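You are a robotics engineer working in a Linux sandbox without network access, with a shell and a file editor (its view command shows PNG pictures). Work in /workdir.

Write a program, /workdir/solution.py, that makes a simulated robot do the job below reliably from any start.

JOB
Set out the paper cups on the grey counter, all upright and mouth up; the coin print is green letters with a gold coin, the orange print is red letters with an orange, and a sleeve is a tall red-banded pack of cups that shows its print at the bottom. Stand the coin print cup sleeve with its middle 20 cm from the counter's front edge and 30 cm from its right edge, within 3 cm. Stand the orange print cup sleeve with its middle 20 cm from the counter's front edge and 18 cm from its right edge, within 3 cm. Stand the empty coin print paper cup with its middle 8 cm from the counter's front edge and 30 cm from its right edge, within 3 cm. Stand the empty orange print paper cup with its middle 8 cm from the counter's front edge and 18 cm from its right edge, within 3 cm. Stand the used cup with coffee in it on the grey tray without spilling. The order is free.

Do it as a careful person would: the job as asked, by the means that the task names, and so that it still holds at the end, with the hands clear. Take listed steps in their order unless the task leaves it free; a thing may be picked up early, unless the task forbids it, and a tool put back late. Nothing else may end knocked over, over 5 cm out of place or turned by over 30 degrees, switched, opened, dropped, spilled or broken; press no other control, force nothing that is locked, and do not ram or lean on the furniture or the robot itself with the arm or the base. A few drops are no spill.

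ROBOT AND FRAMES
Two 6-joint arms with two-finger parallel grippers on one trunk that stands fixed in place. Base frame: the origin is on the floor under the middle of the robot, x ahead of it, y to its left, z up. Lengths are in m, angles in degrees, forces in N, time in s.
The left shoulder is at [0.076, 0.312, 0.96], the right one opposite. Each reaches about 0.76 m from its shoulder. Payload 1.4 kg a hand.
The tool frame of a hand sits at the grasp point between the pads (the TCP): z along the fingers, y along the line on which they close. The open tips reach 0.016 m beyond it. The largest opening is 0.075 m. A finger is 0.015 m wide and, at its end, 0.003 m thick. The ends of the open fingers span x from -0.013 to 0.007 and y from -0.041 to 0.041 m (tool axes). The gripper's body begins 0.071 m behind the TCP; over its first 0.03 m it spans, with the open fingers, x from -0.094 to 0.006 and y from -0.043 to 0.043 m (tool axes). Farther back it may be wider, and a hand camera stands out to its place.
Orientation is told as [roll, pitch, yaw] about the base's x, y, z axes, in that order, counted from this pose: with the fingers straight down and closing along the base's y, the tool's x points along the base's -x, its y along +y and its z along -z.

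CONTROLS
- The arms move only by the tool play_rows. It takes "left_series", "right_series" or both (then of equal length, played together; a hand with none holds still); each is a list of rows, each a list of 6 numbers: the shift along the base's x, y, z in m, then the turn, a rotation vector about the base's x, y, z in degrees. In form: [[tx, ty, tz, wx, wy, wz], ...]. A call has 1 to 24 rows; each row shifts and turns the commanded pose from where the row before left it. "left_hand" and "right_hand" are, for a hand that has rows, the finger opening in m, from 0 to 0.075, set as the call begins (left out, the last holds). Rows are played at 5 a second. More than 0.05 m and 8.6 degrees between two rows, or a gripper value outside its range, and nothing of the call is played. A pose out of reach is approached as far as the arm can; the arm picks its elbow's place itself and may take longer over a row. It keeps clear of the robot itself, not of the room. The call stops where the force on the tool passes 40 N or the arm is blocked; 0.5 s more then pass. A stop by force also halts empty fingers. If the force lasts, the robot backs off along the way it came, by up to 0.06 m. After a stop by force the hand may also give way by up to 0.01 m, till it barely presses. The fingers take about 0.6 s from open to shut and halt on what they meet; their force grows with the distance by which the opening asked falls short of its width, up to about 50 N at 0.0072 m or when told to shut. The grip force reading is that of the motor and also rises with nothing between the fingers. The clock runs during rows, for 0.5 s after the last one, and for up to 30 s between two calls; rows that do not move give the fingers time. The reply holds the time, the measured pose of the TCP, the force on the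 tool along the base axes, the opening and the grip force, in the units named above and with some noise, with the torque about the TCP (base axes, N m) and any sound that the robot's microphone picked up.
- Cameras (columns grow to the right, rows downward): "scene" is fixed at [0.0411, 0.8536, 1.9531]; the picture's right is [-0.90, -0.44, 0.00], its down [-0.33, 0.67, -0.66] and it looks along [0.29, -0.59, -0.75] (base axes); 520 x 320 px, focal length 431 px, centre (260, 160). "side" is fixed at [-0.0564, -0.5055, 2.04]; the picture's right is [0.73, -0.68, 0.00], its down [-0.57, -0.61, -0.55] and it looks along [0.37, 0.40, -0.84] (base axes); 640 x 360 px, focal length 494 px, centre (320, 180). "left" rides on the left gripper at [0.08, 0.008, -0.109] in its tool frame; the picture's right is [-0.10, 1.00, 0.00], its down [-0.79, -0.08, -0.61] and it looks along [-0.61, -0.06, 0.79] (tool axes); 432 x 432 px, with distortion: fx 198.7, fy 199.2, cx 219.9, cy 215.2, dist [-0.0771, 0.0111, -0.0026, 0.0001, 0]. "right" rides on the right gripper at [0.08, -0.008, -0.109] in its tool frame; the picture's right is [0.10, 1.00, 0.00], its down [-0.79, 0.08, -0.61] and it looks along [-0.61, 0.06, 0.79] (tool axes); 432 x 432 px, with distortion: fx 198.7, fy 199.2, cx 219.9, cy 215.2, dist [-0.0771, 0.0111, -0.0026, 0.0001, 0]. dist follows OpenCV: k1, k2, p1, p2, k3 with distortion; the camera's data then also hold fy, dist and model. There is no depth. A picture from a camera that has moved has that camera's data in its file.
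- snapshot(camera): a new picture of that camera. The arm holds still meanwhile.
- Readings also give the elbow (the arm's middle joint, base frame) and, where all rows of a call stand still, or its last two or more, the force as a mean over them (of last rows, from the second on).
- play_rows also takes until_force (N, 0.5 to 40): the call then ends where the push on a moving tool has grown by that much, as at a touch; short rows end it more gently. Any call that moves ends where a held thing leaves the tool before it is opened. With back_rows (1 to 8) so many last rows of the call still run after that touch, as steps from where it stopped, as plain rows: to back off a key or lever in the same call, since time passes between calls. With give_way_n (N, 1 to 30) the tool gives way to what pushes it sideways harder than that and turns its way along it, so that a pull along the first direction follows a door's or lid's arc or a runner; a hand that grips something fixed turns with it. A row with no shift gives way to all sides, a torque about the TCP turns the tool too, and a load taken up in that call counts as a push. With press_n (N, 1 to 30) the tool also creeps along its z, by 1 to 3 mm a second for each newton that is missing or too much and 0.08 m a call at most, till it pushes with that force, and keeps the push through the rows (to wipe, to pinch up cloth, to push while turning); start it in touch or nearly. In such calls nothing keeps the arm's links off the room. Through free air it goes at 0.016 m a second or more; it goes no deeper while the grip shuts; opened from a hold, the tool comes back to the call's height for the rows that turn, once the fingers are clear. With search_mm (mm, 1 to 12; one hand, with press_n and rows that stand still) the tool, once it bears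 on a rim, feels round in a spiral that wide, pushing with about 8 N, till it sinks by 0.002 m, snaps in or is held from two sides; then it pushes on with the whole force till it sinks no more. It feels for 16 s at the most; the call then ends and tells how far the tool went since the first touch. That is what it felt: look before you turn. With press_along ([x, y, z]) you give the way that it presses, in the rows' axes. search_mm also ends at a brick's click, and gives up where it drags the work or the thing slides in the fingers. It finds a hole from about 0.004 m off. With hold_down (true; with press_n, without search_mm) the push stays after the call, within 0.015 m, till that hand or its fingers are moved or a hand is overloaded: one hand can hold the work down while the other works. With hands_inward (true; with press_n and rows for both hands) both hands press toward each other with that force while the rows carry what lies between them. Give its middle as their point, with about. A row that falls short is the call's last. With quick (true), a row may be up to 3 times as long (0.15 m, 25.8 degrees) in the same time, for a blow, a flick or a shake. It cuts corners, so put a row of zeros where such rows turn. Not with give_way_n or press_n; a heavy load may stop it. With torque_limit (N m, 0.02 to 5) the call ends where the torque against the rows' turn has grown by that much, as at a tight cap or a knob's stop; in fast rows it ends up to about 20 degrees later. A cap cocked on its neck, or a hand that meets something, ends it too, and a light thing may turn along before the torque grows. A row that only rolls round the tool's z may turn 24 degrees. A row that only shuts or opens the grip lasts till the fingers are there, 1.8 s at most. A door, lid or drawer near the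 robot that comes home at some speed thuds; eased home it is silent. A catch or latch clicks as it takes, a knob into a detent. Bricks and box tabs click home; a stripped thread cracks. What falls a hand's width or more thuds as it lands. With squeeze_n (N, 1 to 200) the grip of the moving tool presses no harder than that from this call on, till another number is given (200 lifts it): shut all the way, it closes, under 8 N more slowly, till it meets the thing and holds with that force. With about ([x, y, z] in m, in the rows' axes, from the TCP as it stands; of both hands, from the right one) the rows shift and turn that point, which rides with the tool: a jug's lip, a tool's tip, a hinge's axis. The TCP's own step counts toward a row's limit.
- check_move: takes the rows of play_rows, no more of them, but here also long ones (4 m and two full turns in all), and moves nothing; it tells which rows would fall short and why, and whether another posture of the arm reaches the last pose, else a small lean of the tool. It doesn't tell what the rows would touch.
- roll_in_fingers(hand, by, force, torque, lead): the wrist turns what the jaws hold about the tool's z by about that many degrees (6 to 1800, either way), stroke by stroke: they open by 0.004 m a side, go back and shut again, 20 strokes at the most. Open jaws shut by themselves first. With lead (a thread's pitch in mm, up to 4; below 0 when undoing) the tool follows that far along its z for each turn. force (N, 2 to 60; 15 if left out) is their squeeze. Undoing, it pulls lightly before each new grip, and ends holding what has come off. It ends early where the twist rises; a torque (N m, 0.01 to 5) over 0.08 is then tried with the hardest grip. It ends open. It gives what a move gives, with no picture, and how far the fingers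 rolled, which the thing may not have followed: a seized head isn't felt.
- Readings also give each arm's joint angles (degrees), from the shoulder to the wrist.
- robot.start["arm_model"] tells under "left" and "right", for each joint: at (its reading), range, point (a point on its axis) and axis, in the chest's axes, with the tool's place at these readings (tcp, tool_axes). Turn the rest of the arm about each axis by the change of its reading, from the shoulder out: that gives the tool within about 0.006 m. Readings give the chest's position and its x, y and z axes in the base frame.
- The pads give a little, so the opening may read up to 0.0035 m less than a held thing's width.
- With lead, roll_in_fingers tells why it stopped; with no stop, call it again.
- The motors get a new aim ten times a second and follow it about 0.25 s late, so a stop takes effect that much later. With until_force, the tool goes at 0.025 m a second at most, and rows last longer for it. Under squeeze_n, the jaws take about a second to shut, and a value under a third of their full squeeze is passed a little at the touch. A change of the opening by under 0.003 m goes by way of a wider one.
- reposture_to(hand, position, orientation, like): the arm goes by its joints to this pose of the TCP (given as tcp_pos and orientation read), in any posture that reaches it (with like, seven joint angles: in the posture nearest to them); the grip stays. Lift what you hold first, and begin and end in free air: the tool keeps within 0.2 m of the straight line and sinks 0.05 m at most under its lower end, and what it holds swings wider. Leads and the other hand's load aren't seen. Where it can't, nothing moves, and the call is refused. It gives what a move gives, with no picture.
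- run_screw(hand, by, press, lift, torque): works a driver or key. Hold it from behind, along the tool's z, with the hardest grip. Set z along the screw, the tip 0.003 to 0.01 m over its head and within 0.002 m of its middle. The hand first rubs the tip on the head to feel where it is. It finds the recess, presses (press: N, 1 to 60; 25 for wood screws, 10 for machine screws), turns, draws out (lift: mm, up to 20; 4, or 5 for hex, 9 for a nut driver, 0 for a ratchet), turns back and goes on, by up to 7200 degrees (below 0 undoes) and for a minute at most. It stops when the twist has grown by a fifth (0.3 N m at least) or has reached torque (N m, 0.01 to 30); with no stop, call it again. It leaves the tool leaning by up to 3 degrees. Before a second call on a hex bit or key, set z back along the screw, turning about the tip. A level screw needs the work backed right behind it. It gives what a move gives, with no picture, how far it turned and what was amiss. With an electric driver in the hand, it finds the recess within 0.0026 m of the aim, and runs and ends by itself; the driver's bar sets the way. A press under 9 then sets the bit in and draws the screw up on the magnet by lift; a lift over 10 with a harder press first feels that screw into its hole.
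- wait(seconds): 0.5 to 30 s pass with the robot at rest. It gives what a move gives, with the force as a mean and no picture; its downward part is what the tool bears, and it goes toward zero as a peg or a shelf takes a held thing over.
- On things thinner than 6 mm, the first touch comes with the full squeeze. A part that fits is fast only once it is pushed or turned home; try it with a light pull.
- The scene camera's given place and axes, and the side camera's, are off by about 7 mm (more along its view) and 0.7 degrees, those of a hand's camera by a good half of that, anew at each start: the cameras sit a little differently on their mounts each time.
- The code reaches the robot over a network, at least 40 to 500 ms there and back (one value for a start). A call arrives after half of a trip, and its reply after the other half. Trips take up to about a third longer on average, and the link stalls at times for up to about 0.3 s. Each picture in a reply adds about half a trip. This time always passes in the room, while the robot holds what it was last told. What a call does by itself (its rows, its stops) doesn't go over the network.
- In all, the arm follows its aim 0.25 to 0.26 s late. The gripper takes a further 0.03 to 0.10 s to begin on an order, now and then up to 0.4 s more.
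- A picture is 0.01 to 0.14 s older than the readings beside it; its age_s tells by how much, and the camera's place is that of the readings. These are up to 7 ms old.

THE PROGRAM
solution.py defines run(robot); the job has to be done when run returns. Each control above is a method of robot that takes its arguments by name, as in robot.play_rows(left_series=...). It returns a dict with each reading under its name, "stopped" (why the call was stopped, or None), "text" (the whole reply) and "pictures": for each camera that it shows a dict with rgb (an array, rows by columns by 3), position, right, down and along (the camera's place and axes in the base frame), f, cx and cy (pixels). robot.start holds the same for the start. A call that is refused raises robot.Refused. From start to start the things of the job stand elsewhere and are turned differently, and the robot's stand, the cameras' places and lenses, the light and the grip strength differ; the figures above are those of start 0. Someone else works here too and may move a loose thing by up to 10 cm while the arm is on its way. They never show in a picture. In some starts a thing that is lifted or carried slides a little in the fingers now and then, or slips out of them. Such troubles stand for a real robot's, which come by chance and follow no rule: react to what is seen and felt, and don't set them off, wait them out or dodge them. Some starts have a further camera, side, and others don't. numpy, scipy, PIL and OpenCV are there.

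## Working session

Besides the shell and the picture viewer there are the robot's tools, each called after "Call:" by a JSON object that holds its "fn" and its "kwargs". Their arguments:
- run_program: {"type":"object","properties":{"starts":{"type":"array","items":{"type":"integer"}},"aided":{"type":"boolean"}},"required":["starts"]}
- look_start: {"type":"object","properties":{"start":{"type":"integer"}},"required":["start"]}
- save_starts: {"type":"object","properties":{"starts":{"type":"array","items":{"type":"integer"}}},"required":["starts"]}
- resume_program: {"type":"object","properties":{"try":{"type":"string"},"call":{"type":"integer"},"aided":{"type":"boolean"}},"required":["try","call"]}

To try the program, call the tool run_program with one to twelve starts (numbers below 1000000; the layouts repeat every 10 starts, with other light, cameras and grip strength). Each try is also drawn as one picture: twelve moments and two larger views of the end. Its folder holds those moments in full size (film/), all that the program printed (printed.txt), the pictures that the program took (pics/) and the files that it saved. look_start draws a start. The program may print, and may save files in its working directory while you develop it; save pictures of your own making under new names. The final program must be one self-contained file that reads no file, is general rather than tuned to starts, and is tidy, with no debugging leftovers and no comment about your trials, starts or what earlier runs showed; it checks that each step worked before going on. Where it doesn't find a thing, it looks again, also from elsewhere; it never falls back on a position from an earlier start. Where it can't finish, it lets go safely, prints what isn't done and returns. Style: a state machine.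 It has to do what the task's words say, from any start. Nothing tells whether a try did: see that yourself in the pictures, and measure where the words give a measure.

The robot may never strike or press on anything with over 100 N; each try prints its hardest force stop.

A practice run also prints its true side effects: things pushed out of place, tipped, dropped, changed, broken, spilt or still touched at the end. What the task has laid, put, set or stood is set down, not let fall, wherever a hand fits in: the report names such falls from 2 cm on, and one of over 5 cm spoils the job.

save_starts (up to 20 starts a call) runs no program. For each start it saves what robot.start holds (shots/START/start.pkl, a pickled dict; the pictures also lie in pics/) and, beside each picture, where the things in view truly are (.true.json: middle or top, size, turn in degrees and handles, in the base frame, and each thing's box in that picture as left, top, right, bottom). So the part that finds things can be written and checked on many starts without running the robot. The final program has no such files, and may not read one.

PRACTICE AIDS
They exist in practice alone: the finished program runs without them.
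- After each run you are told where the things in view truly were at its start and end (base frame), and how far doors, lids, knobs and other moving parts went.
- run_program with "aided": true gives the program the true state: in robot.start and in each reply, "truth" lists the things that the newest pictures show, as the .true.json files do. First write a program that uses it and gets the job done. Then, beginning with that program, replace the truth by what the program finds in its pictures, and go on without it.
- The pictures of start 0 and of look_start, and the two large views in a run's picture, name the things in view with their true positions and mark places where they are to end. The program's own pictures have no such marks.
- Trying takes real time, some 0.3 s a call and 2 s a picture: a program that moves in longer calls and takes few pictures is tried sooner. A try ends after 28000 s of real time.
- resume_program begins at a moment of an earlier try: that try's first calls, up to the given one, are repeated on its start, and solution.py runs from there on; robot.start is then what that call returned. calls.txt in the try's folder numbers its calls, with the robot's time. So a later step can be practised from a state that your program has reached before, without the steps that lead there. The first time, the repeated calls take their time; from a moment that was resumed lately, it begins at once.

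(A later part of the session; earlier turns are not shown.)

View /tmp/m.png

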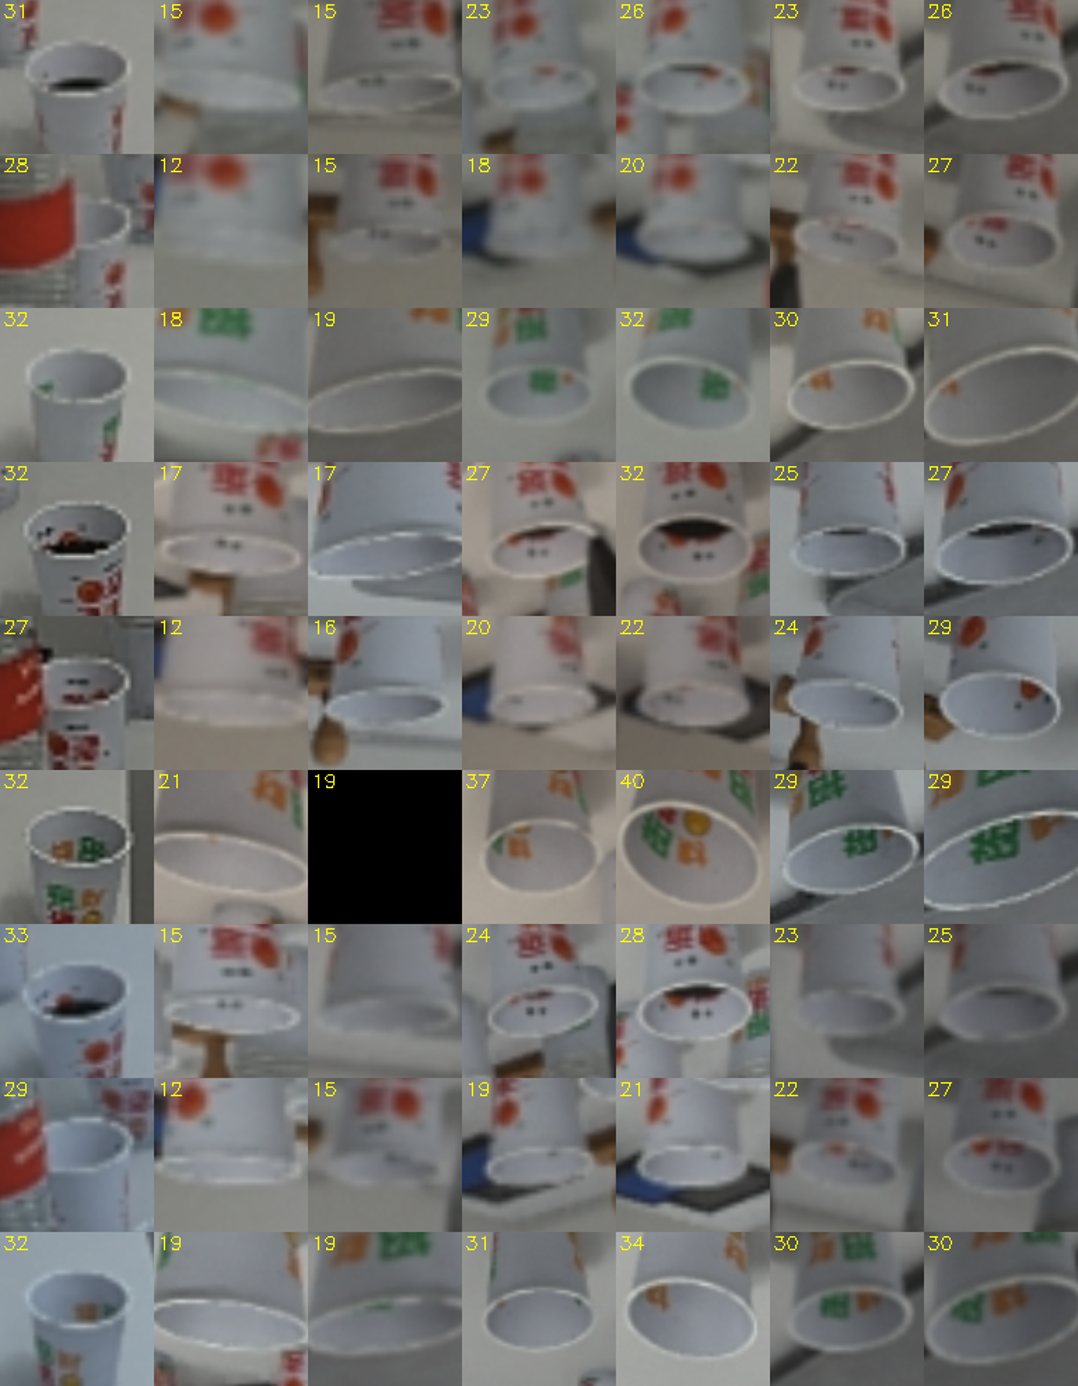

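```bash
cd /workdir/dev; wc -l p*.py; cat p3b_find.py; cat surveval.py
```

```text
   32 p0_head.py
   89 p1_kin.py
  229 p2_view.py
  395 p3_world.py
  219 p3b_find.py
  298 p4_plan.py
  110 p5_arms.py
  313 p6_job.py
    4 pic.py
 1689 total


# ---------------------------------------------------------------- finding and following things

COFFEE = "used cup"
PLAIN, CLEAR, FAINT = 0.85, 0.72, 0.12   # qualities of a match: beyond doubt, good enough, and no match
IN_SIGHT = 0.45                          # so much of an outline has to be in sight for a match to count
UPRIGHT = 0.63                           # the edges of an upright thing's outline earn more trust than this
NUDGE = 0.13                             # how far from its last place a thing is looked for
MOST_ALARMS = 4                          # a thing that seems to move more often is judged only from all cameras together
PLAY = 0.003                             # a held thing's rim is this much wider than the opening reads


def askew(views, thing):
    """Whether these fitted views fail to show the outline that the thing has when it stands upright."""
    share, trust = np.transpose([view.support.get(thing, (0, 0)) for view in views])
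    return share @ trust < UPRIGHT * share.sum()


def band_fit(view, feet, height):
    """For a sleeve at each of these feet: how well its band's lower edge parts red above from not red below."""
    facing = np.arctan2(*(view.eye - feet[0])[1::-1])
    rises = np.array([-0.008, -0.004, -0.0015, 0.0015, 0.004, 0.008])[:, None, None]
    hoops = BAND_RADIUS * level_direction(facing + np.linspace(-0.6, 0.6, 5)) + (BAND_SPAN[0] * height + rises) * UP
    uv = view.project(feet[:, None, None] + hoops)
    return (read(view.band, uv) * view.shows(uv) * np.sign(rises[..., 0])).mean((1, 2))


class Scene(World):
    """The world together with the searches that fill it and keep it up to date."""

    def discover(self, views):
        """Searches the work area afresh for two sleeves and three cups; what shows poorly is left out."""
        self.things = []
        for sleeve in (True, True, False, False, False):
            thing = Thing(sleeve)
            match = self.search(views, thing, grid(*WORK_AREA, 0.008))
            if match.quality > CLEAR and match.sight > 0.5:
                self.things.append(thing)
                self.put(thing, match.xy, 0.03)

    def edge_line(self, views, origin, yaws, outward, span):
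        """The best of the counter edges at these yaws: its distance out from the origin, its yaw and its score."""
        distances = np.arange(0.03, 0.36, 0.002)
        out = level_direction(yaws + outward)[:, None, None]
        along = np.cross(UP, out)
        points = at_height(origin, COUNTER_Z) + distances[:, None, None] * out + np.linspace(*span, 30)[:, None] * along
        total = 0
        for view in views:
            uv, normal = view.normals(points, along, out)
            inside = ramp(read(view.light, view.project(points - 0.015 * out)), 0.5, 0.75)
            score = ((view.edge_strength(uv, normal, BRIGHT_INSIDE)[1] * inside - 0.2) * self.in_sight(view, points)).mean(-1)
            total = total + ndimage.maximum_filter1d(score, 3) + 0.2 * score
        k, i = np.unravel_index(np.argmax(total), total.shape)
        return distances[i], yaws[k], total[k, i]

    def find_counter(self, views):
        """Finds the counter's front and right edges, outward from the things; returns whether both are plain."""
        places = np.array([self.xy(thing) for thing in self.things])
        origin = places.min(0) + 0.02
        ahead, yaw, front = self.edge_line(views, origin, np.radians(np.arange(-8, 8.1, 0.5)), np.pi, (-0.33, 0.0))
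        aside, _, right = self.edge_line(views, origin, yaw + np.radians([-1, 0, 1]), -np.pi / 2, (0.02 - ahead, 0.36 - ahead))
        self.belief.reset("counter", [*(origin - flat_turn(yaw) @ (ahead, aside)), yaw], [0.02, 0.02, 0.05])
        return min(front, right) > 0.5

    def tray_scores(self, views):
        """Poses of the tray (x, y and yaw) and how well each fits a dull grey rectangle on the lighter counter."""
        step, yaws = 0.01, np.radians(np.arange(-20, 20.1, 2))
        places = grid((0.2, 0.95), (-0.3, 0.95), step)
        spots, dull, sight = np.array([at_height(places, COUNTER_Z + z) for z in (0, TRAY_RIM)]), 0.0, 0.0
        for view in views:
            uv, seen = view.project(spots), self.in_sight(view, spots).all(0)
            dull = dull + seen * (read(view.grey, uv) * (2 * ramp(read(view.light, uv), 0.9, 0.72) - 1)).min(0)
            sight = sight + seen
        dull = (dull / (sight + 0.3) * (self.from_edges(places).min(1) > 0.01)).reshape(np.unique(places[:, 1]).size, -1)
        stencil, scores = patch(np.zeros(2), 30 * step, step), []
        for yaw in yaws:
            room = rectangle_room(stencil @ flat_turn(yaw), TRAY_HALF)
            weight = np.where(room > 0, 1 + 2 * (room < 0.04), -3.0 * (room > -0.04)).reshape(61, 61)
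            scores.append(cv2.filter2D(dull, -1, weight / np.abs(weight).sum(), borderType=cv2.BORDER_CONSTANT))
        return np.vstack([at_height(places, yaw) for yaw in yaws]), np.ravel(scores)

    def find_tray(self, views):
        """Finds the tray; returns whether it is plain."""
        poses, scores = self.tray_scores(views)
        self.tray = poses[np.argmax(scores)] if scores.max() > 0.35 else None
        return self.tray is not None

    def read_prints(self, view):
        """Adds what this view shows of each thing's inks and of dark coffee in its mouth."""
        for thing in self.standing():
            if view.support.get(thing, (0, 0))[1] > 0.55:
                foot = self.foot(thing)
                facing = np.arctan2(*(view.eye - foot)[1::-1])
                heights = np.linspace(0.038, 0.057, 8)[:, None, None]
                wall = foot + heights * UP + wall_radius(heights) * level_direction(facing + np.linspace(-1.1, 1.1, 30))
                sharp = min(view.focal[0] / np.linalg.norm(view.eye - foot) / 600, 1.0) ** 2
                inks = read(view.inks, view.project(wall)) * self.in_sight(view, wall, thing)[..., None]
                thing.inks += sharp * inks.mean((0, 1))
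                mouth = at_height(patch(foot[:2], 0.02, 0.004), thing.floor + CUP_HEIGHT)
                dark = ramp(read(view.light, view.project(mouth)), 0.4, 0.25) * self.in_sight(view, mouth, thing)
                thing.coffee = max(thing.coffee, dark.mean())

    def name_things(self):
        """Gives each thing its role, by the coffee and the green ink seen; returns whether that is beyond doubt."""
        def green(thing):
            return thing.inks[0] / (thing.inks.sum() + 0.01)

        used, *cups = sorted((thing for thing in self.things if not thing.sleeve), key=lambda thing: -thing.coffee)
        used.role, sure = COFFEE, used.coffee > cups[0].coffee + 0.15
        for kind, pair in (("cup", cups), ("sleeve", [thing for thing in self.things if thing.sleeve])):
            orange, coin = sorted(pair, key=green)
            orange.role, coin.role = "orange " + kind, "coin " + kind
            sure &= green(coin) > 2 * green(orange) + 0.1
        return sure

    def survey(self, views):
        """Works out the whole layout from these views; returns what could not be made out, or None."""
        for count, view in enumerate(views, 1):
            if count > 1:
                self.align(view)
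            self.fit(views[:count], COARSE)
        self.discover(views)
        self.fit(views, COARSE)
        if len(self.things) < 5 or sum(thing.sleeve for thing in self.things) != 2:
            return "two upright sleeves and three upright cups"
        if not self.find_counter(views):
            return "the counter's edges"
        self.fit(views, COARSE)
        if not self.find_tray(views):
            return "the tray"
        for thing in self.things:
            self.put(thing, self.xy(thing), 0.03)
        self.fit(views)
        for view in views:
            self.read_prints(view)
        return None if self.name_things() else "the prints and the coffee"

    def presence(self, views, thing):
        """How the thing shows at its place, and the views that count for it: not those that graze the counter from afar."""
        xy = self.xy(thing)
        views = [view for view in views if view.eye[2] > COUNTER_Z + 0.12 or np.linalg.norm(view.eye[:2] - xy) < 0.28]
        return self.match(views, thing, xy, radius=0.003), views

    def shift_of(self, views, thing):
        """Checks a thing's place; where it has gone, takes on the new one. Returns how far, inf if it is lost."""
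        old, (here, views) = self.xy(thing), self.presence(views, thing)
        if here.sight == 0 or here.quality > PLAIN:
            return 0.0
        there = self.search(views, thing, patch(old, NUDGE, 0.006))
        if there.sight > IN_SIGHT and there.quality > max(PLAIN, here.quality + 0.4):
            self.put(thing, there.xy, 0.01)
            thing.alarms, thing.moved = thing.alarms + 1, True
            return np.linalg.norm(there.xy - old)
        if here.sight > IN_SIGHT and here.quality < FAINT:
            thing.alarms += 1
            return np.inf
        return 0.0

    def tray_shift(self, views):
        """Checks the tray's place; where it has gone, takes on the new one. Returns how far."""
        poses, scores = self.tray_scores(views)
        distances, best = np.linalg.norm(poses[:, :2] - self.tray[:2], axis=1), np.argmax(scores)
        if scores[best] < max(0.25, scores[distances < 0.016].max() + 0.05):
            return 0.0
        self.tray = poses[best]
        return distances[best]

    def settle(self, views):
        """Fits new views with and without a coarse search first, and keeps what puts more outline on edges."""
        fits = []
        for search in (True, False):
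            self.belief.value = self.belief.mean.copy()
            for view in views:
                view.stray = np.zeros(6)
                if search and view.name in SIDES:
                    self.align(view)
            self.fit(views, COARSE)
            support = sum(share * (trust - 0.3) for view in views for share, trust in view.support.values())
            fits.append((support, self.belief.value, [view.stray for view in views]))
        _, self.belief.value, strays = max(fits, key=lambda fit: fit[0])
        for view, stray in zip(views, strays):
            view.stray = stray
        self.fit(views, FINE[-1:])

    def track(self, views):
        """Takes in new views; returns the farthest that a thing has been moved, inf if one is lost."""
        self.settle(views)
        watched = [thing for thing in self.standing() if thing.alarms < MOST_ALARMS or len(views) > 2]
        watched.sort(key=lambda thing: self.presence(views, thing)[0].quality)
        shift = max([self.tray_shift(views)] + [self.shift_of(views, thing) for thing in watched])
        if shift:
            self.fit(views, COARSE)
        self.belief.accept()
        return shift

    def hold(self, thing, foot):
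        """Takes a thing to be in a hand, with its foot at this point."""
        self.put(thing, foot[:2], 0.01)
        thing.floor, thing.held = foot[2], True

    def find_held(self, view, thing, opening):
        """Where the foot of the thing in this view's hand is, and how clearly its outline shows there."""
        foot, height, across = self.foot(thing), self.height(thing), view.tool[1][:, 1]
        frame = np.array([np.cross(across, UP), across, UP])
        squash = max(1 - (opening + PLAY) / (2 * RIM_RADIUS), 0)   # the fingers press a cup oval
        for spans, step in ((((-15, 15), (-5, 5), (-45, 10)), 1.25), (((-2, 2),) * 3, 0.5)):
            points, tangents, outward, sort = outline(view.eye, foot, height)
            points = points - squash * np.outer((points - foot) @ across, across)
            shifts = np.array(list(itertools.product(*(np.arange(low, high + 0.1, step) for low, high in spans)))) @ frame / 1000
            uv = view.project(points + shifts[:, None])
            seen, edges = view.shows(uv), view.edge_strength(uv, view.normals(points, tangents, outward)[1], sort)[1]
            clearness = (edges * seen).sum(1) / np.maximum(seen.sum(1), 20)
            score = ((edges - 0.57) * seen).sum(1) / max(seen.sum(1).max(), 20) - 3 * np.linalg.norm(shifts, axis=1)
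            if thing.sleeve:   # its foot may be out of the picture
                score += 0.5 * band_fit(view, foot + shifts, height)
            best = np.argmax(score)
            foot = foot + shifts[best]
        return foot, clearness[best]
import sys,glob,pickle,runpy,numpy as np,cv2
from PIL import Image
np.set_printoptions(precision=2,suppress=True,linewidth=200)
S=runpy.run_path('/workdir/solution.py' if len(sys.argv)<2 else sys.argv[1])
def load(f):
    D=pickle.load(open(f,'rb')); V=[]
    for r in D['views']:
        v=S['View'](r['name'],dict(r['pic'],rgb=np.array(Image.open(r['file']).convert('RGB'))))
        v.eye,v.axes=r['eye'],r['axes']; v.blocked=np.unpackbits(r['blocked'])[:v.blocked.size].reshape(v.blocked.shape).astype(np.float32); v.read_colours(r['colour']); v.sup=r['support']; v.colour=r['colour']; v.file=r['file']; V.append(v)
    return D['things'],V
def sight(T,k,v,pts):
    seen=v.shows(v.project(pts))
    for j,(s,role,foot,h) in enumerate(T):
        if j!=k: seen&=~S['crosses'](v.eye,pts,foot,h,.0392)[1]
    return seen
```

```bash
cd /workdir/dev; cat p0_head.py p6_job.py
```

```text
"""Sets out two cup sleeves and two paper cups on a counter and stands the used cup on the tray."""
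import contextlib
import itertools
from dataclasses import dataclass, field
from enum import Enum

import cv2
import numpy as np
from scipy import ndimage
from scipy.spatial.transform import Rotation

COUNTER_Z = 0.9
UP = np.array([0.0, 0.0, 1.0])


def turn(vector):
    """Rotation matrix of a rotation vector in radians."""
    return Rotation.from_rotvec(vector).as_matrix()


def turn_of(matrix):
    """Rotation vector, in radians, of a rotation matrix."""
    return Rotation.from_matrix(matrix).as_rotvec()


def unit(v):
    return v / (np.linalg.norm(v, axis=-1, keepdims=True) + 1e-12)


def ramp(x, low, high):
    """0 at low, 1 at high, straight in between."""
    return np.clip((x - low) / (high - low), 0.0, 1.0)


# ---------------------------------------------------------------- the job

LOOKOUTS = np.radians([   # two rounds of the right arm's joint angles, the first counted from the way to the things
    [[0, -12, 80, 78, 0, 0], [-25, 2, 62, 76, 20, -20]],
    [[15, 2, 62, 76, -15, 15], [-40, -12, 80, 70, 25, -20]]])
MIRROR = {"right": np.ones(6), "left": np.array([-1, 1, 1, 1, -1, -1])}
SLEEVE_SQUEEZE, CUP_SQUEEZE, COFFEE_SQUEEZE = 20, 2, 2.5   # a single paper cup is easily dented
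IN_PLACE, DISTURBED, SLID, SAGGED, ALOFT = 0.017, 0.012, 0.015, 0.01, 0.009
ALIGNED, MOST_SHORT = (0.005, 0.004, 0.005), 0.009   # the fingers' miss ahead, sideways and up; how far short they may hold a sleeve
MOST_TRANSFERS, MOST_TRIES, MOST_SURVEYS, MOST_STOPS = 24, 7, 4, 4


class State(Enum):
    START, SURVEY, PLAN, REACH, APPROACH, ALIGN, GRASP, LIFT, CARRY, RECOVER, SET_DOWN, RELEASE, WITHDRAW, RETREAT, END = range(15)


AFTER_A_STOP = {   # the next state after a move is cut short, and the one once that has happened too often
    State.START: (State.START, State.END),
    State.SURVEY: (State.START, State.END),
    State.PLAN: (State.PLAN, State.END),
    State.REACH: (State.RETREAT, State.RETREAT),
    State.APPROACH: (State.WITHDRAW, State.WITHDRAW),
    State.ALIGN: (State.WITHDRAW, State.WITHDRAW),
    State.GRASP: (State.RECOVER, State.RELEASE),
    State.LIFT: (State.RECOVER, State.RECOVER),
    State.CARRY: (State.RECOVER, State.RECOVER),
    State.RECOVER: (State.RECOVER, State.SET_DOWN),
    State.SET_DOWN: (State.SET_DOWN, State.RELEASE),
    State.RELEASE: (State.RELEASE, State.END),
    State.WITHDRAW: (State.WITHDRAW, State.RETREAT),
    State.RETREAT: (State.RETREAT, State.END),
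}


class Job:
    """The state machine: each state is a method that does one step, checks it and names the next state."""

    def __init__(self, robot):
        self.robot = robot
        self.world = Scene(robot.start)
        self.arms = Arms(robot, self.world)
        self.planner = self.move = None
        self.route = None                  # what is left of the move's path
        self.load = self.first_load = None   # the held thing's foot in the tool frame, now and as it was taken
        self.free_lead = None              # the arm's lead before it took the load
        self.tried = []
        self.surveys = self.stops = 0
        self.undone = "nothing has been set out"

    def run(self):
        state = State.START
        while state is not State.END:
            try:
                state = getattr(self, state.name.lower())()
            except (Stopped, self.robot.Refused) as trouble:
                print(f"{state.name} was cut short: {trouble}")
                self.stops += 1
                state = AFTER_A_STOP[state][self.stops > MOST_STOPS]
        print(f"Not done: {self.undone}." if self.undone else "All five things stand in their places.")

    # --- looking

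    def picture(self, camera):
        picture = self.robot.snapshot(camera=camera)["pictures"][camera]
        return self.world.view(camera, picture, self.arms.readings(), {side: self.arms.width(side) for side in SIDES})

    def look(self, *sides):
        """Looks from these hands and the scene camera; returns the views and the farthest that a thing has been moved."""
        if self.load is not None:
            self.world.hold(self.move.thing, self.load_foot())
        views = [self.picture(camera) for camera in (*sides, "scene")]
        shift = self.world.track(views)
        for side, view in zip(sides, views):
            self.arms.stray[side] = view.stray
        return views, shift

    def look_round(self, side, lookouts):
        """Pictures from one hand at those of these lookouts that are clear of the things."""
        views, planner = [], Planner(self.world)
        middle = np.mean([self.world.xy(thing) for thing in self.world.things] or [(0.55, 0.0)], 0) - self.world.shoulder[side][:2]
        for joints in lookouts * MIRROR[side]:
            joints[0] = np.clip(joints[0] + np.arctan2(middle[1], middle[0]), -0.7, 0.7)
            if planner.path_gap(side, np.array([self.arms.joints(side), joints, PARK[side]])) > 0.04:
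                self.arms.follow(side, joints, FAST)
                views.append(self.picture(side))
        self.arms.follow(side, PARK[side], FAST)
        return views

    def in_place(self, thing):
        xy = self.world.xy(thing)
        if thing.role == COFFEE:
            return self.world.tray_room(xy) > ON_TRAY
        return np.linalg.norm(self.world.from_edges(xy) - GOALS[thing.role]) < IN_PLACE

    # --- the hand and its load

    def miss(self, back, rise=0.0):
        """The hand's pose at this distance before the thing, and how far it is off: ahead, sideways and up."""
        move = self.move
        tcp, axes = move.grip.tool(np.append(self.world.xy(move.thing), move.path[0, 2]), move.thing.floor, back, rise)
        return tcp, axes, (self.arms.pose(move.side)[0] - tcp) @ about(2, move.path[0, 2])

    def in_view(self):
        """Measures the thing from the hand that goes for it; returns whether it shows plainly and nothing has been moved."""
        self.world.belief.loosen(self.move.thing, (0.004, 0.004, 0))
        (view, _), shift = self.look(self.move.side)
        return shift < DISTURBED and view.support.get(self.move.thing, (0, 0))[1] > 0.5

    def load_foot(self):
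        tcp, axes = self.arms.pose(self.move.side)
        return tcp + axes @ self.load

    def load_pose(self):
        """The held thing's x and y, and the hand's heading."""
        across = self.arms.pose(self.move.side)[1][:, 1]
        return np.append(self.load_foot()[:2], np.arctan2(-across[0], across[1]))

    def sagging(self):
        return self.load_foot()[2] < COUNTER_Z + self.move.lift - SAGGED

    def check_load(self):
        """Notes where the held thing sits in the hand; returns whether it has kept its seat and nothing else has moved."""
        side, thing = self.move.side, self.move.thing
        (view, _), shift = self.look(side)
        self.world.hold(thing, self.load_foot())
        foot, clearness = self.world.find_held(view, thing, self.arms.width(side))
        if clearness > 0.5:
            self.load = view.tool[1].T @ (foot - view.tool[0])
        seated = clearness > 0.5 and np.linalg.norm(self.load - self.first_load) < SLID
        return seated and self.arms.is_holding(side) and shift < DISTURBED

    def carrying(self, poses, height):
        """TCP and tool axes that have the held thing's foot at these x, y and headings, at this height."""
        axes = pointing(poses[..., 2], np.radians(self.move.grip.dip))
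        return at_height(poses[..., :2], height) - axes @ self.load, axes

    def carry_through(self, poses):
        side = self.move.side
        self.arms.follow(side, self.arms.joints_for(side, *self.carrying(poses, COUNTER_Z + self.move.lift)), STEADY)

    # --- states

    def start(self):
        """Raises both hands and parks them, open, in front of the shoulders."""
        for side in SIDES:
            self.arms.open_fingers(side)
            tcp, axes = self.arms.pose(side)
            raised = [self.arms.joints_for(side, tcp + (-0.03, 0, 0.1), axes)] * int(tcp[2] < 1.0)
            self.arms.follow(side, np.array(raised + [PARK[side]]), FAST)
        return State.SURVEY

    def survey(self):
        """Finds everything from the fixed cameras and the hands, going to further lookouts while something is unclear."""
        self.surveys += 1
        views = [self.picture(camera) for camera in ("scene", *SIDES)]
        for _ in range(2):
            self.world.discover(views[:1])
            for view in views:
                view.read_colours(self.world.counter_colour(view))
        for lookouts in LOOKOUTS:
            for side in SIDES:
                views += self.look_round(side, lookouts)
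            unclear = self.world.survey(views)
            if not unclear:
                self.world.belief.accept()
                return State.PLAN
            views += [self.picture(camera) for camera in self.world.fixed[1:]]
        self.undone = f"I could not make out {unclear}"
        return State.SURVEY if self.surveys < MOST_SURVEYS else State.END

    def plan(self):
        """Measures where everything stands and picks the next transfer."""
        for thing in self.world.things:
            self.world.belief.loosen(thing, np.array([1, 1, 0]) * (0.015 if thing.moved else 0.002))
        views, shift = self.look(*SIDES)
        if np.isinf(shift) or sum(thing.moved for thing in self.world.things) > 1:
            self.undone = "things have gone from their places"
            return State.SURVEY if self.surveys < MOST_SURVEYS else State.END
        for thing in self.world.things:
            thing.moved = False
        misplaced = [thing for thing in self.world.things if not self.in_place(thing)]
        faults = [f"the {thing.role} is not in its place" for thing in misplaced]
        faults += [f"the {thing.role} does not look upright" for thing in self.world.things if askew(views, thing)]
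        self.undone = ", ".join(faults)
        todo = [thing for thing in misplaced if sum(move.thing is thing for move in self.tried) < MOST_TRIES]
        if not todo or len(self.tried) >= MOST_TRANSFERS:
            return State.END
        self.planner, self.stops = Planner(self.world, self.tried), 0
        self.move = self.planner.next_transfer(todo)
        return State.REACH if self.move else State.END

    def reach(self):
        """Brings the hand in front of the thing, watching on the way that nothing has been moved."""
        side = self.move.side
        self.tried.append(self.move)
        over, before = self.planner.way(self.move)
        for joints in (0.4 * PARK[side] + 0.6 * over, over, 0.65 * over + 0.35 * before):
            self.arms.follow(side, joints, FAST)
            if self.look(side)[1] > DISTURBED:
                return State.RETREAT
        self.arms.line(side, *self.miss(STAND_OFF, HOVER)[:2], STEADY, within=0.008)
        return State.APPROACH

    def approach(self):
        """Steers the open fingers round the thing by the hand's pictures."""
        for backs in ((0.04,), (0.025, 0.012, 0.0)):
            if not self.in_view():
                return State.WITHDRAW
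            for back in backs:
                self.arms.line(self.move.side, *self.miss(back)[:2], CREEP, within=0.005)
        return State.ALIGN

    def align(self):
        """Checks and trims the fingers' place. A sleeve fills them and tips if it is pushed, so there they go no deeper."""
        for _ in range(3):
            if not self.in_view():
                break
            short = max(-self.miss(0.0)[2][0], 0) * self.move.thing.sleeve
            if short > MOST_SHORT:
                break
            tcp, axes, miss = self.miss(short)
            if np.all(np.abs(miss) < ALIGNED):
                return State.GRASP
            self.arms.line(self.move.side, tcp, axes, CREEP)
        return State.WITHDRAW

    def grasp(self):
        """Shuts the fingers and checks by the opening that they have the thing."""
        side, thing = self.move.side, self.move.thing
        tcp, axes = self.arms.pose(side)
        self.load = self.first_load = axes.T @ (self.world.foot(thing) - tcp) * (1, 0, 1)
        self.route, self.free_lead = self.move.path, self.arms.lead[side]
        self.arms.shut_fingers(side, SLEEVE_SQUEEZE if thing.sleeve else COFFEE_SQUEEZE if thing.role == COFFEE else CUP_SQUEEZE)
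        return State.LIFT if self.arms.is_holding(side) else State.RELEASE

    def lift(self):
        """Raises the thing just clear of the counter, or of the tray's rim, and checks that it came along."""
        pose = np.append(self.load_foot()[:2], self.route[0, 2])
        self.arms.line(self.move.side, *self.carrying(pose, COUNTER_Z + self.move.lift), SLOW, within=0.005)
        return State.CARRY if self.check_load() and not self.sagging() else State.RECOVER

    def carry(self):
        """Carries the thing one short leg along its route and checks how it is held."""
        leg = np.array_split(self.route[1:], max(1, round(len(self.route) / 4)))[0]
        self.carry_through(leg)
        self.route = self.route[len(leg):]
        if not self.check_load():
            return State.RECOVER
        if len(self.route) == 1:
            return State.SET_DOWN
        return State.LIFT if self.sagging() else State.CARRY

    def recover(self):
        """After trouble with a load: opens fingers that have lost it, or takes it to the nearest place to stand it."""
        self.route = self.load_pose()[None]
        self.arms.rest()
        if not self.arms.is_holding(self.move.side):
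            return State.RELEASE
        self.check_load()
        route = Planner(self.world).way_down(self.move, self.load_pose())
        if len(route) > 1:
            self.carry_through(route)
        self.route = route[-1:]
        return State.SET_DOWN

    def set_down(self):
        """Lowers the thing at the end of its route until it stands; if it is held up at a new place, takes it back."""
        side, floor = self.move.side, self.world.floor_at(self.route[-1, :2])
        self.arms.line(side, *self.carrying(self.route[-1], floor + HOVER), SLOW, within=0.006)
        pose, lead = self.load_pose(), self.arms.lead[side]
        for _ in range(3):
            self.arms.line(side, *self.carrying(pose, floor - 0.003), CREEP)
            if self.load_foot()[2] < floor + 0.001:
                return State.RELEASE
        self.check_load()
        back = self.move.path[self.move.nearest(pose)::-1]
        if self.load_foot()[2] < floor + ALOFT or len(back) == 1 or self.stops > MOST_STOPS:
            return State.RELEASE
        self.route = np.vstack([pose, back])
        self.arms.lead[side], self.first_load, self.stops = lead, self.load, self.stops + 1
        return State.LIFT

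    def release(self):
        """Opens the fingers and checks that they have opened."""
        side, thing = self.move.side, self.move.thing
        if self.load is not None:
            self.world.put(thing, self.load_foot()[:2], 0.008)
            thing.held, self.load, self.arms.lead[side] = False, None, self.free_lead
        self.arms.open_fingers(side)
        return State.WITHDRAW

    def withdraw(self):
        """Draws the open fingers back from the thing."""
        side, grip = self.move.side, self.move.grip
        tcp, axes = self.arms.pose(side)
        ahead = unit(np.cross(axes[:, 1], UP))
        share = ramp((self.world.foot(self.move.thing) - tcp) @ ahead + grip.lead, STAND_OFF, 0)
        for (back, rise), pace in zip(grip.way_back(), (CREEP, CREEP, SLOW)):
            self.arms.line(side, tcp + share * (rise * UP - back * ahead), axes, pace)
        self.look(side)
        return State.RETREAT

    def retreat(self):
        """Parks the hand by the roomiest way."""
        side = self.move.side
        self.arms.follow(side, Planner(self.world).way_out(side, self.arms.joints(side)), FAST)
        return State.PLAN


def run(robot):
    Job(robot).run()
```

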